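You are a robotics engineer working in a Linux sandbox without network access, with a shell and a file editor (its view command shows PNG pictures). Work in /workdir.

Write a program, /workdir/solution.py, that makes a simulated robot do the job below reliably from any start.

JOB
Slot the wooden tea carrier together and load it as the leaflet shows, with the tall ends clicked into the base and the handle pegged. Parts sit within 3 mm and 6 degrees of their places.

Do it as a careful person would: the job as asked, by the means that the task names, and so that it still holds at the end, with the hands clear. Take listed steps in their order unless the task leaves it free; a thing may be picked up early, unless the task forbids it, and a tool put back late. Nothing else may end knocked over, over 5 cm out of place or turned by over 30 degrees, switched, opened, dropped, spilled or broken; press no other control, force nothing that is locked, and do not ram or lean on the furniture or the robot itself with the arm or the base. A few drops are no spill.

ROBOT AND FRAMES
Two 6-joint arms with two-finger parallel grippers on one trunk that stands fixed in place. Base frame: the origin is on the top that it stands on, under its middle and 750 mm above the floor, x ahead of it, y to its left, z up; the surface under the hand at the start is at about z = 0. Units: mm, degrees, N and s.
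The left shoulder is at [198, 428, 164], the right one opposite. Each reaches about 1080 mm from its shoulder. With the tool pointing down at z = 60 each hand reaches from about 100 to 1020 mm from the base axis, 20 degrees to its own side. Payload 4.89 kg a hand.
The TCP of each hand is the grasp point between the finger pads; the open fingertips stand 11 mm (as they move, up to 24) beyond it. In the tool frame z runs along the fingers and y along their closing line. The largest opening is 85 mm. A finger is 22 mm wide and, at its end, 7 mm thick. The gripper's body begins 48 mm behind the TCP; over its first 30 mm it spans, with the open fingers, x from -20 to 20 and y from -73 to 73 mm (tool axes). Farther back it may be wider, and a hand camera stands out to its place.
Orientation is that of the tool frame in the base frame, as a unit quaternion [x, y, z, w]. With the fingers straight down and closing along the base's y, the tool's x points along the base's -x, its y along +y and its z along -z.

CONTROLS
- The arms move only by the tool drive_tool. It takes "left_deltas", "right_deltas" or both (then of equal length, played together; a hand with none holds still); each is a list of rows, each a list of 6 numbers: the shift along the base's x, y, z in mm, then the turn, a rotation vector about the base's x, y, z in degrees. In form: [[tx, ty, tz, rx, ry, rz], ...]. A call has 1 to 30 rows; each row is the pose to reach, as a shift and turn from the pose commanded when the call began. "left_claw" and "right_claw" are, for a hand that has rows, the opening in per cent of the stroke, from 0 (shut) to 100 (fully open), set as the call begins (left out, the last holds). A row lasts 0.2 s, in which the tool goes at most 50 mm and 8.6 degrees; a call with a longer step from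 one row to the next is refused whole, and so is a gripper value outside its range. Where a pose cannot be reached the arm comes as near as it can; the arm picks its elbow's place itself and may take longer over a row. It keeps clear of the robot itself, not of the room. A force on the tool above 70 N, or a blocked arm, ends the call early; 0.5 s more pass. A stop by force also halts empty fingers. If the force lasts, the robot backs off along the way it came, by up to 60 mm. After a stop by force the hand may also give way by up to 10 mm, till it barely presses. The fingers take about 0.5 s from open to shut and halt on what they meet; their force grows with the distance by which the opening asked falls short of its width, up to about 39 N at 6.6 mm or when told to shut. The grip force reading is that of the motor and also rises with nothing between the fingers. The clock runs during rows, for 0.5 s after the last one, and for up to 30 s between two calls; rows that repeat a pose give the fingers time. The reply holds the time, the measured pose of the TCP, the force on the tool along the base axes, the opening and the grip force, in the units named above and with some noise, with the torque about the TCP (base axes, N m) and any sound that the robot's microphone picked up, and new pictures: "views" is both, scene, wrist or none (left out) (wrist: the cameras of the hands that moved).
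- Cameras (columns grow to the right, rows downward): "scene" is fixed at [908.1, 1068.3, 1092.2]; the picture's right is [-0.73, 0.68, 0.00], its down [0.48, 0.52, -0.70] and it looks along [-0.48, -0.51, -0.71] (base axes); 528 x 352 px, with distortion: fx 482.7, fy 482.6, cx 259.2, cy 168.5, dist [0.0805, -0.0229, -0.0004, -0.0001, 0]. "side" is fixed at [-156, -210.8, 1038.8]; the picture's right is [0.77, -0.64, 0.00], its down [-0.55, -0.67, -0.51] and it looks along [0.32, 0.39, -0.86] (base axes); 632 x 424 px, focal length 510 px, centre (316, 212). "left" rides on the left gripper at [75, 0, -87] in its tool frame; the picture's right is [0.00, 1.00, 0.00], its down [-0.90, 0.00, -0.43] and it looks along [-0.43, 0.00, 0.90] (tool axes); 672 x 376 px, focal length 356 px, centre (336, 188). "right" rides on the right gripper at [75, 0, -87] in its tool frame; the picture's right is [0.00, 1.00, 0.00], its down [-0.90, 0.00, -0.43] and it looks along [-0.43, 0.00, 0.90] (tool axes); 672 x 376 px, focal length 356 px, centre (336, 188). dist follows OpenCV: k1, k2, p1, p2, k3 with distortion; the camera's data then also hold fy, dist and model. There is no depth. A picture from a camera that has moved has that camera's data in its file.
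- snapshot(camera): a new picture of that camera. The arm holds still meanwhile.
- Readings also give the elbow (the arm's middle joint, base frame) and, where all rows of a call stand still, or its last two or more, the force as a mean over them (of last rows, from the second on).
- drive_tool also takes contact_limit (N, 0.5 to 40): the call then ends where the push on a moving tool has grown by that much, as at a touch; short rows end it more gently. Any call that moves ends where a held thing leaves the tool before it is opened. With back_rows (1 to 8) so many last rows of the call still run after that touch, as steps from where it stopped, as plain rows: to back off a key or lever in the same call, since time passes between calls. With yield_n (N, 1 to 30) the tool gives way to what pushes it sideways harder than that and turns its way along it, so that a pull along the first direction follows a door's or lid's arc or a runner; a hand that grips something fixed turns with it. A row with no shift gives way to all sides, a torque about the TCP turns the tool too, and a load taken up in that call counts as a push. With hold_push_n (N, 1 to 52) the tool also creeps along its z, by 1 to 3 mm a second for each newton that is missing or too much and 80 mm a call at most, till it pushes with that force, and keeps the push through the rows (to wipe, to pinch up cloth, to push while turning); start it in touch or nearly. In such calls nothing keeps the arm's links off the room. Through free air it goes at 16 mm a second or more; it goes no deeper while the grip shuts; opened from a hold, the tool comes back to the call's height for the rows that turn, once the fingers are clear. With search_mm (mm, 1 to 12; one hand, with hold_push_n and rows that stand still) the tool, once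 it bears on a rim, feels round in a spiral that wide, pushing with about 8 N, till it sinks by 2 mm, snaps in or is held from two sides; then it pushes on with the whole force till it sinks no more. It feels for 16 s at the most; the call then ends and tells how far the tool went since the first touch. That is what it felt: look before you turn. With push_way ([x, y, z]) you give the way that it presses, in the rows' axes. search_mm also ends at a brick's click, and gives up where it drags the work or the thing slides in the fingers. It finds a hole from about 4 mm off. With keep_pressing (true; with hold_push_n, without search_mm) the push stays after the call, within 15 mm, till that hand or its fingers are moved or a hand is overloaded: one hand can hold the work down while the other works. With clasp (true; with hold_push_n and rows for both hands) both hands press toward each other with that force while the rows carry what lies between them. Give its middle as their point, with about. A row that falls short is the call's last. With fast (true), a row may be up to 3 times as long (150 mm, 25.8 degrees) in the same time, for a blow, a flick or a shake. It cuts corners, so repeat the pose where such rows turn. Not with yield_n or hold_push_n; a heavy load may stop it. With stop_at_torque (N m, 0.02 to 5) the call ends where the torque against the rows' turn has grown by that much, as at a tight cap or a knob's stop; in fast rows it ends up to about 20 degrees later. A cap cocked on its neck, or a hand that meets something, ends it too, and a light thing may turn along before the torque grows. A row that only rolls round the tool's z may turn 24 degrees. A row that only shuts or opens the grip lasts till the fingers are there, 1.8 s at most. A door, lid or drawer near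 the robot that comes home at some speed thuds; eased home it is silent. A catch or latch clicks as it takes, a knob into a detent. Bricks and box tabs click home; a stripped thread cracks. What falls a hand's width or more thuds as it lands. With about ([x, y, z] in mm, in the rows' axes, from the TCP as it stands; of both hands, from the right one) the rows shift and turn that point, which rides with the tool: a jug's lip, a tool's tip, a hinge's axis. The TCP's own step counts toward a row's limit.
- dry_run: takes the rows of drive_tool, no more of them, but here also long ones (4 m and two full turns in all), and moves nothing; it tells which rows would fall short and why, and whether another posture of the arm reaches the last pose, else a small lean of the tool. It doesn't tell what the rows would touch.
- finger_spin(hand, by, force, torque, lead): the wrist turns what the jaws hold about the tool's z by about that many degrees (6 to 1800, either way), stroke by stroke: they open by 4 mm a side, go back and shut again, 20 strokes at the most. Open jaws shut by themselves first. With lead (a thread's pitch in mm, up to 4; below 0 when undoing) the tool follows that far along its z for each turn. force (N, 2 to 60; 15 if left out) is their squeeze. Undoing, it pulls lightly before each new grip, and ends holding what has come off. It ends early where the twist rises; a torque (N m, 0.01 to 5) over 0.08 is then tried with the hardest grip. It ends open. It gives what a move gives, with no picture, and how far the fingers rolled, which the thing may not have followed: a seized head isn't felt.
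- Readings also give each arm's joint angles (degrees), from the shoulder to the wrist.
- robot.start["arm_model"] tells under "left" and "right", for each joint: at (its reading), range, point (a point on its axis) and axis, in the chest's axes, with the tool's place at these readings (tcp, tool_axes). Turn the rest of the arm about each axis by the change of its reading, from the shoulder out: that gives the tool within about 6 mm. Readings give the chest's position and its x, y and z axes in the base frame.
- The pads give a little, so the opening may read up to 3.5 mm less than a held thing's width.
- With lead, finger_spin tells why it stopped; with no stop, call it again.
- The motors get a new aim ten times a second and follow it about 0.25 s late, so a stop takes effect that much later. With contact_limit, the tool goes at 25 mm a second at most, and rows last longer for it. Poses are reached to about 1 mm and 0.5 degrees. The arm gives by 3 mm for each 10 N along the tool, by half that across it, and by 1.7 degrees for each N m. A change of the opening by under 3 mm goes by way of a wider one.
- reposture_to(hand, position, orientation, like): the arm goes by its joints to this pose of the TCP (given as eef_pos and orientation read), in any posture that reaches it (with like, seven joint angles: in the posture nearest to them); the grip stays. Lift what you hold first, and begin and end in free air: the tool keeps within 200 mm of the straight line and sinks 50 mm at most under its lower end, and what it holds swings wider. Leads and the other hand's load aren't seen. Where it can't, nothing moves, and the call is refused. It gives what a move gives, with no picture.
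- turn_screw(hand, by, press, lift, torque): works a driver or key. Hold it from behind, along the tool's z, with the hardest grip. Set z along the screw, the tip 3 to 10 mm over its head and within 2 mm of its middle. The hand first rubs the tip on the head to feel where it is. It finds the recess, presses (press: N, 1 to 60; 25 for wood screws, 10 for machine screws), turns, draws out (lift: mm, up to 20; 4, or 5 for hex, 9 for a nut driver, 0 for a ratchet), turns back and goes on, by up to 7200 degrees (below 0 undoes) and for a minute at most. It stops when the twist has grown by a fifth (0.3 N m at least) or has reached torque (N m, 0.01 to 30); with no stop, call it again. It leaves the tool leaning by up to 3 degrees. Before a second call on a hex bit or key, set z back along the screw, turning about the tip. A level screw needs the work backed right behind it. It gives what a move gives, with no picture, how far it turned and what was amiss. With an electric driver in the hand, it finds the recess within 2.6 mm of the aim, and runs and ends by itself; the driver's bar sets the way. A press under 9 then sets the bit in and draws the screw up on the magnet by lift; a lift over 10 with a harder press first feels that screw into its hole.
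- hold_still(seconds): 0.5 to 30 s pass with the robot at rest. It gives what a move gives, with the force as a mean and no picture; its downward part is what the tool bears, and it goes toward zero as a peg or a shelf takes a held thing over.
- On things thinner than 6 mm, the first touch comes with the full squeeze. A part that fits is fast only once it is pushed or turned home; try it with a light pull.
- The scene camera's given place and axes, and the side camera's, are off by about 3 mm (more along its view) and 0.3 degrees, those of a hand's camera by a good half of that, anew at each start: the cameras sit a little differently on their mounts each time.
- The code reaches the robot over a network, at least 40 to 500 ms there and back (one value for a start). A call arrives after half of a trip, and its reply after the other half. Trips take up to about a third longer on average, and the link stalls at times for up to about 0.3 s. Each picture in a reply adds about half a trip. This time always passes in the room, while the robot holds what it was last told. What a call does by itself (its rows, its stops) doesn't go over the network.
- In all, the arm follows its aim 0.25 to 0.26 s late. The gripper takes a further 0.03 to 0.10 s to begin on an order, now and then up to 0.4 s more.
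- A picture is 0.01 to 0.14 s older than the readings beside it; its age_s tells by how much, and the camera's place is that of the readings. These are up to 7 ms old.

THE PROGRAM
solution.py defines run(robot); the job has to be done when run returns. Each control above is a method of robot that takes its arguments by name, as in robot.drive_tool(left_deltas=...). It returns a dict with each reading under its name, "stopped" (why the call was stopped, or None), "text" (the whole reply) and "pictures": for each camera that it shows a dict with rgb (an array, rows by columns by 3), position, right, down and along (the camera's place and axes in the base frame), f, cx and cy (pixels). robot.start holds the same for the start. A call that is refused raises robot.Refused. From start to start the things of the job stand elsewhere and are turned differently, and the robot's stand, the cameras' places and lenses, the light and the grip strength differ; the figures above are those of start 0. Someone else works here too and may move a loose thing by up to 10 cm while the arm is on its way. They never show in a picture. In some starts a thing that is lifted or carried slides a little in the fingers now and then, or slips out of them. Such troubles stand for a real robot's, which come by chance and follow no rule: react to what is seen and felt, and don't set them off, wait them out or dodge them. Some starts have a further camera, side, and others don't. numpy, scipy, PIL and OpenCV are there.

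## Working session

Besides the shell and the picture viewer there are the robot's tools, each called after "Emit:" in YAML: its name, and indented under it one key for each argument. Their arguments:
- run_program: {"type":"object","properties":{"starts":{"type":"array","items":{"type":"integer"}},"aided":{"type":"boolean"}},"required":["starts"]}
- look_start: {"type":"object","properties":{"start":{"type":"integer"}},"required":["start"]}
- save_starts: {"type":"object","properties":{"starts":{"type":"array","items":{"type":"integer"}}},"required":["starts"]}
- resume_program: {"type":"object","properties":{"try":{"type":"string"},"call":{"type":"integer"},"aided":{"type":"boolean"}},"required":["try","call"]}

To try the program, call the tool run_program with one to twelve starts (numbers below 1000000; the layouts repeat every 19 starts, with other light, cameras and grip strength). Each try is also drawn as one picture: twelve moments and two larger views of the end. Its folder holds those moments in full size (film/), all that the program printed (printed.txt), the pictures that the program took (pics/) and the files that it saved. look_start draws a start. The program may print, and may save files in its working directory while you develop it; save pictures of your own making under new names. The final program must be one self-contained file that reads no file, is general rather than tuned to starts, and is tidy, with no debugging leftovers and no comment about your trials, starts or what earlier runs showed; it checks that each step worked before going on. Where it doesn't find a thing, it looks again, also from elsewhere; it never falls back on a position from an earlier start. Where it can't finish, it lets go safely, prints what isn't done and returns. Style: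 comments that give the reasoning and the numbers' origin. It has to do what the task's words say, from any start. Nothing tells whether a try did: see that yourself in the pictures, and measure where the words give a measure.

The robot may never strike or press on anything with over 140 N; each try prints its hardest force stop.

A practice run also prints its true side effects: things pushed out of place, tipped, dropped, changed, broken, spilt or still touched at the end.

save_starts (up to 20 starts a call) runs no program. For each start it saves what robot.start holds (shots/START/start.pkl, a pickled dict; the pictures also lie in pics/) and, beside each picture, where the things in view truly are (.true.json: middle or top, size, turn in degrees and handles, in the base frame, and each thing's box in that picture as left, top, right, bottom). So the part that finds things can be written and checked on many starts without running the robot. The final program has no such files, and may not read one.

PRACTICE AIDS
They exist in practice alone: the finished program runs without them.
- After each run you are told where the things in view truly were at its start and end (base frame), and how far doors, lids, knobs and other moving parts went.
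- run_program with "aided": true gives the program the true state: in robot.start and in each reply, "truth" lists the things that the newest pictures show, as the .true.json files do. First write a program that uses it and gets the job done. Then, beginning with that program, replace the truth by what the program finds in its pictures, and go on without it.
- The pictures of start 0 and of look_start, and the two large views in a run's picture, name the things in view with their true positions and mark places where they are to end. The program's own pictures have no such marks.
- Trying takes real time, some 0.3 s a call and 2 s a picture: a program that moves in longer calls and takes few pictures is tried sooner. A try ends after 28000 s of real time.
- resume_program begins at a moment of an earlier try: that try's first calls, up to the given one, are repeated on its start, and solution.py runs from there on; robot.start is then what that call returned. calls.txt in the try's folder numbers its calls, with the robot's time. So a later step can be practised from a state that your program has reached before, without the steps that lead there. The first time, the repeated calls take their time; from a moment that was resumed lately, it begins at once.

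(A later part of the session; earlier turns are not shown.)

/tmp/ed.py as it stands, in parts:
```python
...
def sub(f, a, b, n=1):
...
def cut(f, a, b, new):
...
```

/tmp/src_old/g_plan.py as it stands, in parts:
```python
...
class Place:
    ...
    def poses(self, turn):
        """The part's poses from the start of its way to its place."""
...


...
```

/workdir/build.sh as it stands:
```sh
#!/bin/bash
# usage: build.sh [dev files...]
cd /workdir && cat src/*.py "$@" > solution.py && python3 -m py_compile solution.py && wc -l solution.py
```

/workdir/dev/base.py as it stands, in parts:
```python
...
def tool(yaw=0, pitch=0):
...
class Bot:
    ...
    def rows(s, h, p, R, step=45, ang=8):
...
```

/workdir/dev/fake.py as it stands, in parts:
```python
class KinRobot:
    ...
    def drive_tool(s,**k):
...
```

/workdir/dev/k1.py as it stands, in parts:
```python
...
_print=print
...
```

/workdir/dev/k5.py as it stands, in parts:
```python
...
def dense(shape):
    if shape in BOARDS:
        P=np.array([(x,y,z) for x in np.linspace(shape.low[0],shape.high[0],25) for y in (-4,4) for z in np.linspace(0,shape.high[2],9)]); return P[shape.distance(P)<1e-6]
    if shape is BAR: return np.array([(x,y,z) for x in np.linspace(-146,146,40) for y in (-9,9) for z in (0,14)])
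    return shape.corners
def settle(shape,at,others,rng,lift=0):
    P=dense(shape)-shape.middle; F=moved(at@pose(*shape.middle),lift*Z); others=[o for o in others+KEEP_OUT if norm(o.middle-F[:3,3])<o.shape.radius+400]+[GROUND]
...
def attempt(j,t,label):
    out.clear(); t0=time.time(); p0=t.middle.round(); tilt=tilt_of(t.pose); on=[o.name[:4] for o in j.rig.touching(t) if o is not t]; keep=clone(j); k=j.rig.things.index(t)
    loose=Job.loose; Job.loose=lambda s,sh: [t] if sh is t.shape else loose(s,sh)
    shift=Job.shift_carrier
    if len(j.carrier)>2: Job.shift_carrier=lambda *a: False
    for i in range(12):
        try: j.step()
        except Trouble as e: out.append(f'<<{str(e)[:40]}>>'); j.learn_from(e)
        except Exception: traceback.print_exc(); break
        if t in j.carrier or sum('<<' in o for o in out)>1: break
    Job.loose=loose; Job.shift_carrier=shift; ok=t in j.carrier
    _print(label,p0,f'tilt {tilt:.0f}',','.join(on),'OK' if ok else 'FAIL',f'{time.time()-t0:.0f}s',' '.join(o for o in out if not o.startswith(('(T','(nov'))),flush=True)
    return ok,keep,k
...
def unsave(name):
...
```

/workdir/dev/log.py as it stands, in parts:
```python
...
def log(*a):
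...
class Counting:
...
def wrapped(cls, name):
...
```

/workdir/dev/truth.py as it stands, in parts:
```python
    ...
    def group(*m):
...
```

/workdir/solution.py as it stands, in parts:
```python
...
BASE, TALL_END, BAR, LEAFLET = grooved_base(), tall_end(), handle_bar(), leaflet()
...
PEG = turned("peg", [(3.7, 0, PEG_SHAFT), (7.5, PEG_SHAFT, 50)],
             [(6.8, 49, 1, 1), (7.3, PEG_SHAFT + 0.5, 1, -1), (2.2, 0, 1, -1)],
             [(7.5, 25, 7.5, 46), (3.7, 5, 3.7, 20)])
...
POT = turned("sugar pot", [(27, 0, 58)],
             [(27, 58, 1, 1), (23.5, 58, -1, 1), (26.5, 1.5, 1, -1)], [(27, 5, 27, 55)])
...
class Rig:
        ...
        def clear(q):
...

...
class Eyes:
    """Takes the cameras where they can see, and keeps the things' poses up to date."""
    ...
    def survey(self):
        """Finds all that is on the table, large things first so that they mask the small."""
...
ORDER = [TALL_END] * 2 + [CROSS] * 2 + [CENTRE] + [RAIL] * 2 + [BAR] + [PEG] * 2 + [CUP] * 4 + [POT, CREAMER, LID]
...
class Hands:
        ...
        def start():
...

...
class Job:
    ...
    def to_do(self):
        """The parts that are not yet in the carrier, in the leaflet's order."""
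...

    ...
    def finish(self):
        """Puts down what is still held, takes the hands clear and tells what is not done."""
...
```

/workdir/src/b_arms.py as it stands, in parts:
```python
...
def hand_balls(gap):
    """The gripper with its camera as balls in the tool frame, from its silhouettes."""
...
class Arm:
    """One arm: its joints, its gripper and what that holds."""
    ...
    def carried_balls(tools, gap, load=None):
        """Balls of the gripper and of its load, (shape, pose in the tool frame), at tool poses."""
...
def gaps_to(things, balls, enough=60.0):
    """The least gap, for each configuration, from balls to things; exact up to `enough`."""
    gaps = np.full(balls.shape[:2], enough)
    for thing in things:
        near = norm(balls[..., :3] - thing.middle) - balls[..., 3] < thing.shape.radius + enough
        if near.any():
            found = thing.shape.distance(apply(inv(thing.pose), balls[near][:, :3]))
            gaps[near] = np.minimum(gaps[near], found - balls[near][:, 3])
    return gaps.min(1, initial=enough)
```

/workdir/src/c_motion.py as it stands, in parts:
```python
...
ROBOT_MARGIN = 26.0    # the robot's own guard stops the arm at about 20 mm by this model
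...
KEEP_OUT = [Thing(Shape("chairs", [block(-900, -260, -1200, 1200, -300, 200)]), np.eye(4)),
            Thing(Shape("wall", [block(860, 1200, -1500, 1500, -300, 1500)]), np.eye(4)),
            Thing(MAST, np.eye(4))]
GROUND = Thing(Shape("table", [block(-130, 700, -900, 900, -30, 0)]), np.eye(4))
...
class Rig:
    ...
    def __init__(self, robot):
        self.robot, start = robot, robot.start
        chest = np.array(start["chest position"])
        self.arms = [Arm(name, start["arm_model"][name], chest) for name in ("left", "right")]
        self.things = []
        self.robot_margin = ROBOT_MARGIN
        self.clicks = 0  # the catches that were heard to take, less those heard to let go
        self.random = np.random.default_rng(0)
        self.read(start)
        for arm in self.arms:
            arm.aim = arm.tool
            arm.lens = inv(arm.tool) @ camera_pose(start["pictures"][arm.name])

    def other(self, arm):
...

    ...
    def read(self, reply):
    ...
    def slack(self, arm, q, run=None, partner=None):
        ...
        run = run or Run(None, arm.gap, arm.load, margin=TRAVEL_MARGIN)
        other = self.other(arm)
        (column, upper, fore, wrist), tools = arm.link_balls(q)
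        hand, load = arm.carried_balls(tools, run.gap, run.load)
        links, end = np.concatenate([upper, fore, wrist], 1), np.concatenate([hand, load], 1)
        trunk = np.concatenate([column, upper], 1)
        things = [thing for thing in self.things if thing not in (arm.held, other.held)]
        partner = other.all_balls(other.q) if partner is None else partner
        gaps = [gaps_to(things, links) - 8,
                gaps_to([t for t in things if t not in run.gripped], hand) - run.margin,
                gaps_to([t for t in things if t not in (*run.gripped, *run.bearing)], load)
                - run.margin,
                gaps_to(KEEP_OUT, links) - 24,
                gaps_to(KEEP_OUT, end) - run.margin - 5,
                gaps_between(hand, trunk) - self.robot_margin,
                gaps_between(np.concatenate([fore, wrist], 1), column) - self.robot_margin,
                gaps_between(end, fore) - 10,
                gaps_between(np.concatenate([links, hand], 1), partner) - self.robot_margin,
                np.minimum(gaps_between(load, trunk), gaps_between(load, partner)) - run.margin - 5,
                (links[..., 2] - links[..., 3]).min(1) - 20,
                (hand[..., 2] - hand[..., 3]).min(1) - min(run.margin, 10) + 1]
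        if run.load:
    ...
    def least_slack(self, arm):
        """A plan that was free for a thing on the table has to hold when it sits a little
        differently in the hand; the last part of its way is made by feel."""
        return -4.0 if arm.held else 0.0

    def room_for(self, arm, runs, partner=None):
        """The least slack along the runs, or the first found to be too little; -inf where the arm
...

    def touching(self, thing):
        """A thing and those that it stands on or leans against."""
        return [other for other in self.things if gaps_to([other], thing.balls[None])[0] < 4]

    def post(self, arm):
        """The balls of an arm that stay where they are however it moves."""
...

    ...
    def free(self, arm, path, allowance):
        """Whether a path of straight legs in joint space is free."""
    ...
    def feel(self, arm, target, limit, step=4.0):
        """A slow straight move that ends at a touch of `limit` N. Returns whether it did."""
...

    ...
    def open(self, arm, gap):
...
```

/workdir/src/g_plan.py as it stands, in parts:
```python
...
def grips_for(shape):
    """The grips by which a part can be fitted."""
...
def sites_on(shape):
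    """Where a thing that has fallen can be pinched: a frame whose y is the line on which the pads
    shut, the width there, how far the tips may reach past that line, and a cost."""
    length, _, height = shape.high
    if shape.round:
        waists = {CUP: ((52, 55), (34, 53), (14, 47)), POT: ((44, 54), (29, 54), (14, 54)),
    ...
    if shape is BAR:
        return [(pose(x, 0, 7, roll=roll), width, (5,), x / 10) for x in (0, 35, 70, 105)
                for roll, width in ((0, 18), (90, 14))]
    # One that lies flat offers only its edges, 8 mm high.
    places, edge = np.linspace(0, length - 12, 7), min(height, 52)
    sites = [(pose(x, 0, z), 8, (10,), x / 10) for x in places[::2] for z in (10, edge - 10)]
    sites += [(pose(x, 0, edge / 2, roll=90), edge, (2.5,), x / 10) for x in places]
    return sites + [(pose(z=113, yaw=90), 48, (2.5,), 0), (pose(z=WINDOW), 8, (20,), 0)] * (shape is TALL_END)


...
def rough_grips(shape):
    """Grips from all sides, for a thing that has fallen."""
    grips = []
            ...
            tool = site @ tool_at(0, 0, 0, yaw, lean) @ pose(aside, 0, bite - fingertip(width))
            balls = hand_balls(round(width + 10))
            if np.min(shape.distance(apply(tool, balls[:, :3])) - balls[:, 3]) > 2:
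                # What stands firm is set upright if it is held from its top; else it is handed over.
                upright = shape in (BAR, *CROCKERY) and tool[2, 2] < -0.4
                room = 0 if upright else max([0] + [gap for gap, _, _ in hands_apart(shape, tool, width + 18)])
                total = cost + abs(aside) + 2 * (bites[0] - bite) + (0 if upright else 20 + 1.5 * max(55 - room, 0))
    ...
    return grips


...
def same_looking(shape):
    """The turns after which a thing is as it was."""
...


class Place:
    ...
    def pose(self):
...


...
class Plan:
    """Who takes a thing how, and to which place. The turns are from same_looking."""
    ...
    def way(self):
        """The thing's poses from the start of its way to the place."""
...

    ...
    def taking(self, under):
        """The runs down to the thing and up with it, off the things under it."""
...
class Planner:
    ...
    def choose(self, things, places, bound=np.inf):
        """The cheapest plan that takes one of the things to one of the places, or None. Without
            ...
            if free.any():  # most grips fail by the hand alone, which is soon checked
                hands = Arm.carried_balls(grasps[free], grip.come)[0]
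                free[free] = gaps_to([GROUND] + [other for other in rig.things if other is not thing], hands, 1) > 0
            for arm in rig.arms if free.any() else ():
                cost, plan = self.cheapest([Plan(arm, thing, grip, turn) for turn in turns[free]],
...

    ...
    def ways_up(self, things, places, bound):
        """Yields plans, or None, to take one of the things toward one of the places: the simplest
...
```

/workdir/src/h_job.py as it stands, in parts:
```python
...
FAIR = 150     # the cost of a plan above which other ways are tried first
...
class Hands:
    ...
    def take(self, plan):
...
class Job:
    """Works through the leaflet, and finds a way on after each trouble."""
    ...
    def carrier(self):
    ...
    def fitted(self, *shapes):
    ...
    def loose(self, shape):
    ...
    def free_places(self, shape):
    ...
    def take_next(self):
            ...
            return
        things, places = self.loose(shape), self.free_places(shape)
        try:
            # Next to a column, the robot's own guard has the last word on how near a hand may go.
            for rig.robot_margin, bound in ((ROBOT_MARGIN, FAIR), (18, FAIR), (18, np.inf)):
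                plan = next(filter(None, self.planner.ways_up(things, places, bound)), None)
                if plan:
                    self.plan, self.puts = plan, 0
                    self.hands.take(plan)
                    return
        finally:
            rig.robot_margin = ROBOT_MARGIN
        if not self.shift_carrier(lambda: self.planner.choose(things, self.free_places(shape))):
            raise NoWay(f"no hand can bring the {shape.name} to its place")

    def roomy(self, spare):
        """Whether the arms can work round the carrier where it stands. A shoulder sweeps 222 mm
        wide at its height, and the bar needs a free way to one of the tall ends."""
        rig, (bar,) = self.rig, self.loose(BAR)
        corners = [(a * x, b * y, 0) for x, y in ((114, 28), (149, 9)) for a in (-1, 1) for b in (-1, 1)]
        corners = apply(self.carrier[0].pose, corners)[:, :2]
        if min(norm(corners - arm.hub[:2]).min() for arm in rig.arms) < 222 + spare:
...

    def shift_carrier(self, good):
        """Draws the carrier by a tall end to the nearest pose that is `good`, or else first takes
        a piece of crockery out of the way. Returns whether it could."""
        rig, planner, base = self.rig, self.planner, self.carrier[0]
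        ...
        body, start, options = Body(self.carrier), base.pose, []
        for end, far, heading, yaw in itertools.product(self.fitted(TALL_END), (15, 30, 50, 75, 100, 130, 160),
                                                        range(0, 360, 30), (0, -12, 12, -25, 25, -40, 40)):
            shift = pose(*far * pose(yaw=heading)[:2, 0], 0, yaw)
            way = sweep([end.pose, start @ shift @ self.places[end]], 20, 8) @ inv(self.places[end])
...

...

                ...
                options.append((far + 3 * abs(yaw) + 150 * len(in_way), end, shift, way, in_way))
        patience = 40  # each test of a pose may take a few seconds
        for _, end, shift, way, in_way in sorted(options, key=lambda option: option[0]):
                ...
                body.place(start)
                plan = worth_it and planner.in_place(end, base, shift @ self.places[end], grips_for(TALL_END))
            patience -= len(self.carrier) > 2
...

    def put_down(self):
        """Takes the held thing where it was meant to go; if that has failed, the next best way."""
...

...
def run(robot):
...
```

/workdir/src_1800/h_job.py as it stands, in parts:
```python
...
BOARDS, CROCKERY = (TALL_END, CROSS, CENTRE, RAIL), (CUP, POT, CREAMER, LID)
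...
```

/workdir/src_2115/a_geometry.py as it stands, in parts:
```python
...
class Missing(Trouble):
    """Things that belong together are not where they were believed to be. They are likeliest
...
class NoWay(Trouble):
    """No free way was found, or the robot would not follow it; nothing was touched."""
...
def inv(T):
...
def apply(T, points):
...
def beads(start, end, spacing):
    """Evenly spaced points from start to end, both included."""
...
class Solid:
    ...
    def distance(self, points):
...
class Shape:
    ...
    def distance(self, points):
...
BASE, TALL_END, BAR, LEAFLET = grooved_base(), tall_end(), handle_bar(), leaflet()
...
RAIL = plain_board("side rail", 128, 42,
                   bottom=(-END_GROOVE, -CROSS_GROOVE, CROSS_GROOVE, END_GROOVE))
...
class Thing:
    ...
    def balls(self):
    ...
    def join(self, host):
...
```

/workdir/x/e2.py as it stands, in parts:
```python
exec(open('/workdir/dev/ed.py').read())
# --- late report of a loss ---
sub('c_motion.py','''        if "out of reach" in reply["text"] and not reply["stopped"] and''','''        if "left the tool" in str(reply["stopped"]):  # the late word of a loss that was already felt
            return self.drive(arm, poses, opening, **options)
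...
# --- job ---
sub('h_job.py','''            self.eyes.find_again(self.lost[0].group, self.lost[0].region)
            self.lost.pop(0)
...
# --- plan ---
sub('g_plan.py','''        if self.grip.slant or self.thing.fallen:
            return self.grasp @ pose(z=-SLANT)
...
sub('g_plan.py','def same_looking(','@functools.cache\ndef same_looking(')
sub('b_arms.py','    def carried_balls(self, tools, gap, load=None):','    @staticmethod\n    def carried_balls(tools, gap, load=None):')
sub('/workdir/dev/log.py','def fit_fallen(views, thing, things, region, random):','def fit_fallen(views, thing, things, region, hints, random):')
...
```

View /workdir/v/a.png

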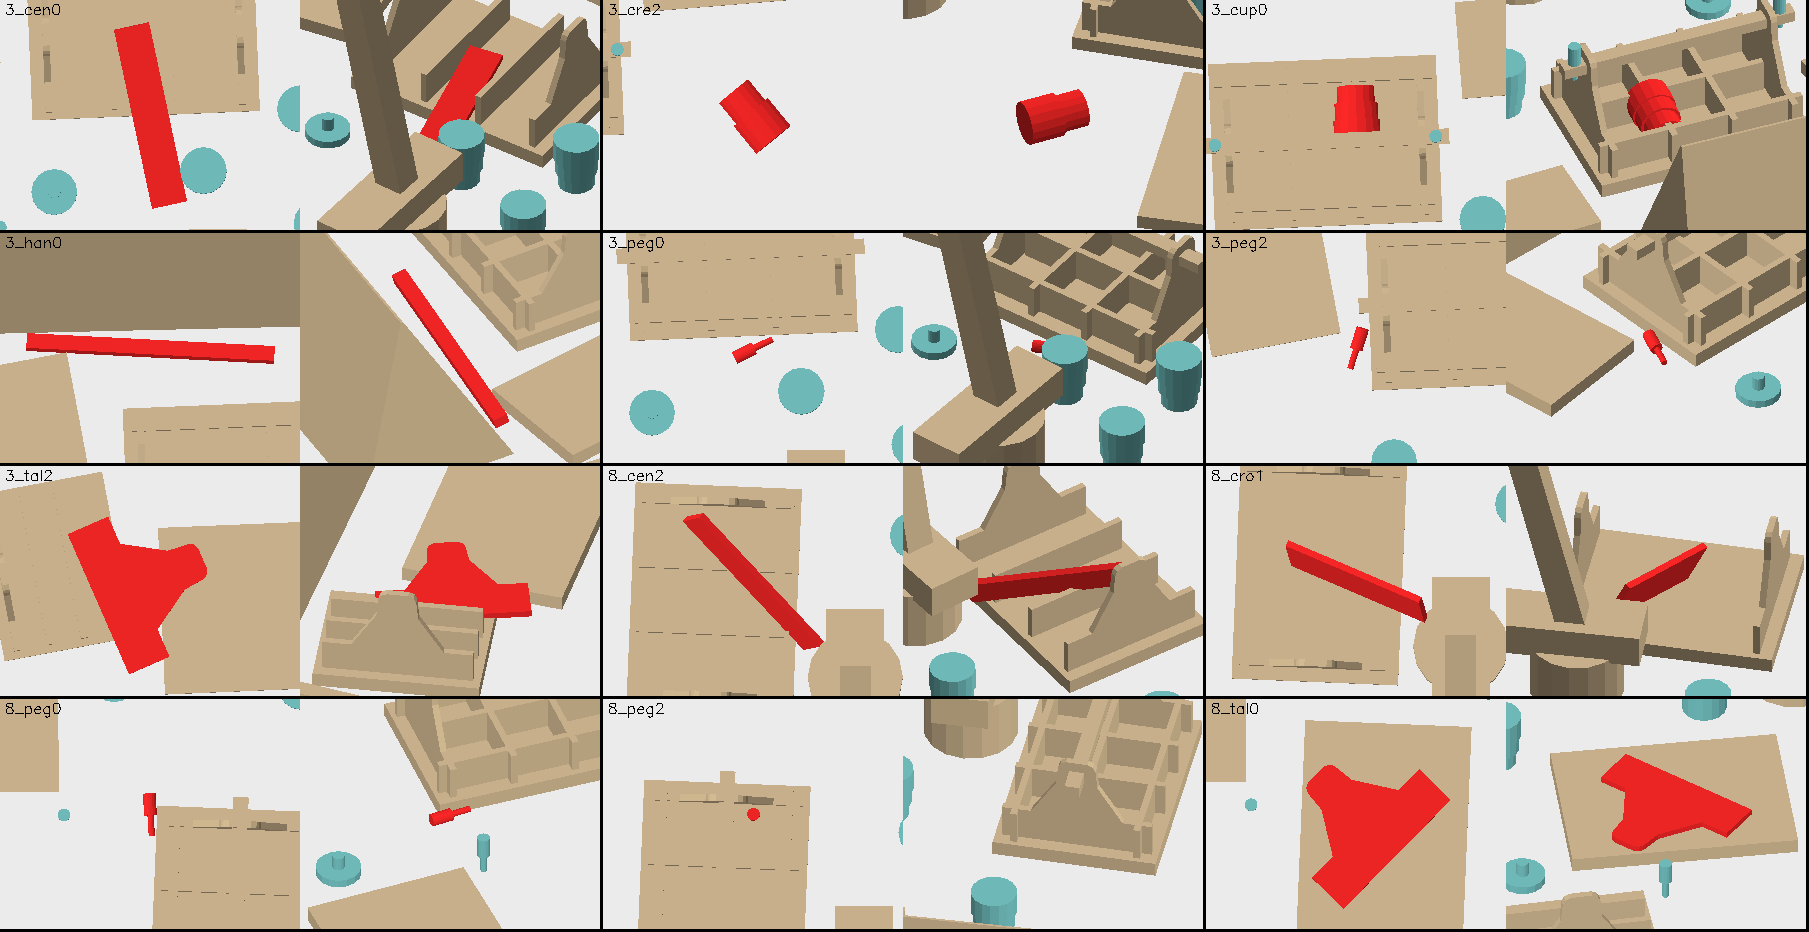

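```bash
cd /workdir && cat > dev/k7.py <<'E'
"why no rough grip: k7.py files"
import sys; files=sys.argv[1:]; sys.argv=['x','lib']; exec(open('/workdir/dev/k5.py').read())
for f in files:
    j,k=unsave(f); t=j.rig.things[k]; rig=j.rig; others=[o for o in rig.things if o is not t]; rows=[]; under=rig.touching(t); rig.robot_margin=18
    for g in rough_grips(t.shape):
        G=t.pose@same_looking(t.shape)@g.tool; ok=-G[:,2,2]>np.cos(np.radians(80))
        if ok.any():
            gp=gaps_to([GROUND]+others,Arm.carried_balls(G[ok],g.come)[0],10)
            rows+=[(x,g,T) for x,T in zip(gp,same_looking(t.shape)[ok])]
    rows.sort(key=lambda r:-r[0]); res=[]
    for x,g,T in rows[:4]:
        p=Plan(None,t,g,T); runs=p.taking(under)
        res.append(f'{x:.1f} w{g.width:.0f}/{g.come:.0f} '+' '.join(str(np.array([rig.room_for(a,[r],rig.post(rig.other(a))) for r in runs]).round()) for a in rig.arms))
    _print(f.split('/')[-1][:-4],'free',sum(r[0]>0 for r in rows),'|'.join(res))
E
python3 dev/k7.py kf/*.pkl | cut -c1-230
```

```text
3_cen0 free 10 7.0 w42/50 [ 2. -2.] [ 2. -2.]|7.0 w42/50 [ 2. -2.] [ 2. -2.]|6.0 w42/60 [ 5. -2.] [ 5. -2.]|6.0 w42/60 [ 5. -2.] [ 5. -2.]
3_cre2 free 280 10.0 w43/61 [ 7. 11.] [ 7. 11.]|10.0 w43/51 [ 2. 11.] [ 2. 11.]|10.0 w43/61 [ 7. 13.] [ 7. 13.]|10.0 w43/51 [ 2. 13.] [ 2. 13.]
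3_cup0 free 126 7.0 w53/61 [  2. -13.] [  2. -13.]|7.0 w53/61 [  2. -13.] [  2. -13.]|7.0 w53/61 [  2. -13.] [  2. -13.]|7.0 w53/61 [  2. -13.] [  2. -13.]
3_han0 free 0 -12.0 w18/36 [-14. -13.] [-14. -13.]|-12.0 w18/26 [-14. -13.] [-14. -13.]|-12.0 w18/36 [-14. -13.] [-14. -13.]|-12.0 w18/26 [-14. -13.] [-14. -13.]
3_peg0 free 0 -3.0 w15/33 [-5. -2.] [-5. -2.]|-3.0 w15/23 [-4. -2.] [-4. -2.]|-3.0 w15/33 [-5. -2.] [-5. -2.]|-3.0 w15/23 [-4. -2.] [-4. -2.]
3_peg2 free 0 0.0 w50/68 [-inf -inf] [-inf -inf]|-1.0 w50/68 [-inf -inf] [-inf -inf]|-1.0 w50/68 [-inf -inf] [ -2. -11.]|-1.0 w50/58 [-inf -inf] [-inf -inf]
3_tal2 free 32 4.0 w52/70 [ 3. -0.] [ 3. -0.]|4.0 w52/70 [ 3. -0.] [ 3. -0.]|4.0 w52/70 [ 3. -0.] [ 3. -0.]|4.0 w52/70 [ 3. -0.] [ 3. -0.]
8_cen2 free 224 10.0 w8/26 [ 7. -6.] [ 7. -6.]|10.0 w8/16 [ 2. -6.] [ 2. -6.]|10.0 w8/16 [ 2. -6.] [ 2. -6.]|10.0 w8/26 [-5. -6.] [-5. -6.]
8_cro1 free 460 10.0 w8/26 [ 6. -8.] [-inf -inf]|10.0 w8/26 [ 6. -8.] [ 6. -8.]|10.0 w8/16 [ 2. -8.] [-inf -inf]|10.0 w8/16 [ 2. -8.] [ 2. -8.]
8_peg0 free 0 0.0 w50/68 [-inf -inf] [-inf  -5.]|0.0 w50/68 [-inf -inf] [-2. -1.]|0.0 w50/58 [-inf -inf] [-2. -1.]|0.0 w50/58 [-inf -inf] [-2. -1.]
8_peg2 free 0 -1.0 w15/23 [-11. -16.] [-79. -75.]|-1.0 w15/33 [ -6. -14.] [-79. -77.]|-1.0 w15/23 [ -6. -14.] [-79. -77.]|-1.0 w15/23 [-46. -46.] [-73. -64.]
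8_tal0 free 48 4.0 w52/70 [ 3. -0.] [ 3. -0.]|4.0 w52/70 [-inf -inf] [ 1. -0.]|4.0 w52/70 [ 3. -0.] [ 3. -0.]|4.0 w52/70 [-inf -inf] [ 3. -0.]
```

```bash
cd /workdir && python3 - <<'E'
import sys; sys.argv=['x','lib']; exec(open('/workdir/dev/k5.py').read())
j,k=unsave('kf/3_cup0.pkl'); t=j.rig.things[k]; B=inv(j.carrier[0].pose)
_print(apply(B,t.middle), B[:3,:3]@t.pose[:3,2])
others=[o for o in j.rig.things if o is not t]
for o in j.carrier: _print(o.name, apply(B,o.middle), gaps_to([o],t.balls[None]))
n=0
for g in rough_grips(t.shape):
    G=t.pose@same_looking(t.shape)@g.tool; ok=-G[:,2,2]>.17
    gp=gaps_to([GROUND]+others,Arm.carried_balls(G,g.come)[0],10.)
    for x,T in zip(gp[ok],G[ok]):
        if x>6 and n<3: n+=1; _print(x,g.width,(B@T)[:3].round(2).tolist(), g.tool[:3].round(2).tolist())
E
```

```text
[-37.99 -30.05  43.27] [0.01 1.   0.1 ]
base [0. 0. 9.] [-0.95]
tall end [114.   0.  75.] [60.]
tall end [-114.    0.   75.] [45.11]
cross board [-38.   0.  34.] [-9.91]
cross board [38.  0. 34.] [44.88]
centre board [ 0.  0. 39.] [-9.93]
side rail [  0. -74.  39.] [4.52]
side rail [ 0. 74. 39.] [60.]
handle bar [  0.   0. 122.] [41.59]
peg [130.  -0. 130.] [60.]
peg [-130.    0.  130.] [60.]
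6.976624550912668 53 [[-0.0, -1.0, 0.0, -38.01], [-0.94, 0.01, 0.35, -33.95], [-0.35, -0.0, -0.94, 53.62]] [[0.26, 0.0, 0.97, -10.69], [0.0, 1.0, 0.0, 0.0], [-0.97, 0.0, 0.26, 31.14]]
7.165647451367729 53 [[-0.0, -1.0, 0.0, -38.02], [-0.94, 0.01, 0.35, -35.71], [-0.35, -0.0, -0.94, 58.3]] [[0.26, 0.0, 0.97, -15.52], [0.0, 1.0, 0.0, 0.0], [-0.97, 0.0, 0.26, 29.84]]
6.626985136103412 53 [[-0.0, -1.0, 0.0, -38.04], [-0.81, 0.01, 0.58, -39.41], [-0.58, -0.0, -0.81, 56.33]] [[0.5, 0.0, 0.87, -13.91], [0.0, 1.0, 0.0, 0.0], [-0.87, 0.0, 0.5, 25.97]]
```

```bash
cd /workdir && cat > x/e3.py <<'E'
exec(open('/workdir/dev/ed.py').read())
sub('b_arms.py','gaps = np.full(balls.shape[:2], enough)','gaps = np.full(balls.shape[:2], enough, float)')
sub('c_motion.py','''        self.robot_margin = ROBOT_MARGIN
''','''        self.robot_margin, self.leeway = ROBOT_MARGIN, 0.0  # eased only where nothing else will do
''')
sub('c_motion.py','return -4.0 if arm.held else 0.0','return -4.0 if arm.held else -self.leeway')
sub('c_motion.py','''        gaps = [gaps_to(things, links) - 8,''','''        bounds = [thing for thing in KEEP_OUT if thing not in run.bearing]
        gaps = [gaps_to(things, links) - 8,''')
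sub('c_motion.py','''                gaps_to(KEEP_OUT, end) - run.margin - 5,''','''                np.minimum(gaps_to(KEEP_OUT, hand), gaps_to(bounds, load)) - run.margin - 5,''')
sub('c_motion.py','return [other for other in self.things if gaps_to([other]','return [other for other in self.things + KEEP_OUT if gaps_to([other]')
sub('c_motion.py','''    def touching(self, thing):
        """A thing and those that it stands on or leans against."""''','''    def touching(self, thing):
        """A thing and those that it stands on or leans against, as nearly as they can be seen."""''')
sub('c_motion.py','thing.balls[None])[0] < 4]','thing.balls[None])[0] < 4 + 3 * thing.fallen]')
sub('g_plan.py','''                hands = Arm.carried_balls(grasps[free], grip.come)[0]
                free[free] = gaps_to([GROUND] + [other for other in rig.things if other is not thing], hands, 1) > 0
''','''                others = [GROUND] + [other for other in rig.things if other is not thing]
                free[free] = gaps_to(others, Arm.carried_balls(grasps[free], grip.come)[0], 1) > -rig.leeway
''')
sub('g_plan.py','''    # One that lies flat offers only its edges, 8 mm high.
''','''    # One that lies flat offers only its edges, 8 mm high; the tips then stay 2 mm above its bed.
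''')
sub('g_plan.py','edge, (2.5,), x / 10)','edge, (2,), x / 10)')
sub('g_plan.py','48, (2.5,), 0)','48, (2,), 0)')
sub('g_plan.py','for x in (0, 35, 70, 105)','for x in (0, 45, 90, 135)')
sub('g_plan.py','''            balls = hand_balls(round(width + 10))
            if np.min(shape.distance(apply(tool, balls[:, :3])) - balls[:, 3]) > 2:
                # What stands firm is set upright if it is held from its top; else it is handed over.
                upright = shape in (BAR, *CROCKERY) and tool[2, 2] < -0.4
''','''            balls = Arm.carried_balls(tool[None], width + 10)[0][0]
            if np.min(shape.distance(balls[:, :3]) - balls[:, 3]) > 2:
                # What stands firm is set upright if it is held from its top; else it is handed over.
                upright = (shape in (BAR, *CROCKERY) and tool[2, 2] < -0.4 and abs(tool[2, 1]) < 0.5
                           and np.min(balls[:, 2] - balls[:, 3]) > (-3 if shape is BAR else 4))
''')
cut('h_job.py','        things, places = self.loose(shape), self.free_places(shape)','    def roomy(','''        things, places = self.loose(shape), self.free_places(shape)
        fallen = [thing for thing in things if thing.fallen]
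        # Next to a column, the robot's own guard has the last word on how near a hand may go. To
        # what has fallen the fingers may brush past other things, for they go by feel.
        tiers = [(ROBOT_MARGIN, 0, FAIR), (18, 0, FAIR), (18, 0, np.inf)] + [(21, 3, np.inf)] * bool(fallen)
        try:
            for rig.robot_margin, rig.leeway, bound in tiers:
                plan = next(filter(None, self.planner.ways_up(things, places, bound)), None)
                if plan:
                    self.plan, self.puts = plan, 0
                    self.hands.take(plan)
                    return
        finally:
            rig.robot_margin, rig.leeway = ROBOT_MARGIN, 0
        if not self.shift_carrier(lambda: self.planner.choose(things, self.free_places(shape))
                                  or self.planner.choose(fallen, None)):
            raise NoWay(f"no hand can bring the {shape.name} to its place")
        self.lost += [Missing([thing]) for thing in fallen if not self.holder]  # it may have leant on the carrier

''')
cut('h_job.py','    def shift_carrier(','    def put_down(','''    def shifts(self):
        """(poses on the way, crockery in the way) for drawing the carrier, the least first."""
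        base, options = self.carrier[0], []
        others = [thing for thing in self.rig.things if thing not in self.carrier]
        crockery = [thing for thing in others if thing.shape in CROCKERY and not thing.fallen]
        fixed = KEEP_OUT + [thing for thing in others if thing not in crockery]
        for far, heading, yaw in itertools.product((15, 30, 50, 75, 100, 130, 160), range(0, 360, 30),
                                                   (0, -12, 12, -25, 25, -40, 40)):
            goal = base.pose @ pose(*far * pose(yaw=heading)[:2, 0], 0, yaw)
            yield_ = None
        return options

''') if False else None
sub('h_job.py','''        """Draws the carrier by a tall end to the nearest pose that is `good`, or else first takes
        a piece of crockery out of the way. Returns whether it could."""''','''        """Draws the carrier to the nearest pose that is `good`, or else first takes a piece of
        crockery out of the way. Returns whether it could."""''')
sub('h_job.py','''        for end, far, heading, yaw in itertools.product(self.fitted(TALL_END), (15, 30, 50, 75, 100, 130, 160),
                                                        range(0, 360, 30), (0, -12, 12, -25, 25, -40, 40)):
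''','''        handles = self.fitted(RAIL if self.fitted(BAR) else TALL_END)  # the bar is in the way at the ends
        for end, far, heading, yaw in itertools.product(handles, (15, 30, 50, 75, 100, 130, 160),
                                                        range(0, 360, 30), (0, -12, 12, -25, 25, -40, 40)):
''')
sub('h_job.py','shift @ self.places[end], grips_for(TALL_END))','shift @ self.places[end], grips_for(end.shape))')
sub('h_job.py','patience = 40  #','patience = 80  #')
sub('/workdir/dev/k5.py',"    if len(j.carrier)>2: Job.shift_carrier=lambda *a: False\n","")
sub('/workdir/dev/k5.py',"    return shape.corners\n","    return np.vstack([beads(a,b,6) for so in shape.solids for a,b in zip(so.corners[:16],so.corners[16:])])\n")
E
python3 x/e3.py && time (OMP_NUM_THREADS=1 timeout 560 python3 dev/k5.py kf/3*.pkl > kf/a.txt 2>&1 & OMP_NUM_THREADS=1 timeout 560 python3 dev/k5.py kf/8*.pkl > kf/b.txt 2>&1; wait); cut -c1-200 kf/a.txt kf/b.txt
```

```text
3_cen0 [216.  80.  22.] tilt 88 base,cros,cup OK 7s cen:l8>? REFIND cen:l>? HANDOVER
3_cre2 [ 243. -201.   25.] tilt 90  OK 5s cre:l32>? cre:r
8_cen2 [113. 120.  69.] tilt 28 base,cros,cros,mast OK 2s cen:l23
8_cro1 [ 76. 123.  70.] tilt 27 base,mast OK 1s cro:l27
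8_peg0 [220. 267.   6.] tilt 90 base OK 8s peg:r>? REFIND peg:l45
8_peg2 [189. 130.  42.] tilt 0 base,tall FAIL 151s <<no hand can bring the peg to its place>> <<no hand can bring the peg to its place>>
8_tal0 [208. 245.  21.] tilt 90 base OK 2s tal:r>? HANDOVER
real	9m20.007s
user	11m57.707s
sys	0m1.471s
```

```bash
cd /workdir && (OMP_NUM_THREADS=1 timeout 1500 python3 dev/k5.py kf/3_han0.pkl kf/3_peg*.pkl kf/3_tal2.pkl > kf/a.txt 2>&1 &) ; cat > dev/drop2.py <<'E'

# ---- practice only: the whole job, in which some parts are dropped once ----
DROPPED, COUNT, DROPS, GONE = set(), {}, [], []
def print(*a):
    log('>>', *a)
    if a[0].startswith('Giving up'): log(traceback.format_exc())
    if a[0].startswith(('ABANDON', 'Giving', 'Not done', 'The carrier is as')): builtins.print(f'#{Counting.it.n}', a[0][:110])
@wrapped(Rig, 'drive')
def _(f, s, arm, poses, opening=None, **o):
    t = arm.held
    if t and t not in DROPPED and t.shape in DROPS and opening is None and t.group[0].shape is not BASE:
        left = COUNT.setdefault(t, int(DICE.integers(3, 45)))
        COUNT[t] -= len(poses)
        if o: DROPPED.add(t)
        elif COUNT[t] <= 0:
            DROPPED.add(t); DROPS.remove(t.shape)
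            if left > 0: f(s, arm, poses[:left])
            log('DROP', t.name, t.middle)
            s.robot.drive_tool(**{arm.name + '_deltas': [[0] * 6] * 3, arm.name + '_claw': min(100, (arm.gap + 25) / .85)})
            f(s, arm, [arm.aim] * 4, 0)
            log('STILL HELD'); return f(s, arm, [arm.aim])
    return f(s, arm, poses, opening, **o)
@wrapped(Job, 'loose')
def _(f, s, shape): return [t for t in f(s, shape) if t not in GONE]
@wrapped(Job, 'work')
def _(f, s):
    global DICE, PATIENCE
    PATIENCE = 6
    DICE = np.random.default_rng(int(s.rig.robot.start['pictures']['left']['rgb'].sum()))
    s.eyes.survey(); Eyes.survey = lambda s: None
    DROPS[:] = [ORDER[k] for k in DICE.permutation(len(ORDER))[:NDROPS]]
    for _ in range(4):
        try: return f(s)
        except Exception as e:
            log(traceback.format_exc()); print(f'ABANDON {e}')
            if not s.to_do(): return
            shape = s.to_do()[0]; ORDER.remove(shape)
            GONE.extend(t for t in DROPPED if t not in s.carrier); s.lost.clear()
            if s.holder: s.finish()
            if s.holder or shape in (POT,): return
            if shape in (TALL_END, BAR): ORDER[:] = [o for o in ORDER if o not in (BAR, PEG)]; Job.roomy = lambda s, spare: True
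NDROPS = 7
E
./build.sh dev/log.py dev/drop2.py && python3 -c "import ast;ast.parse(open('solution.py').read())" && wc -l solution.py && rm -rf src_2230 && cp -r src src_2230; df -h /workdir | tail -1
```

```text
3236 solution.py
3236 solution.py
/dev/vda        252G  4.9G   77G   7% /
```

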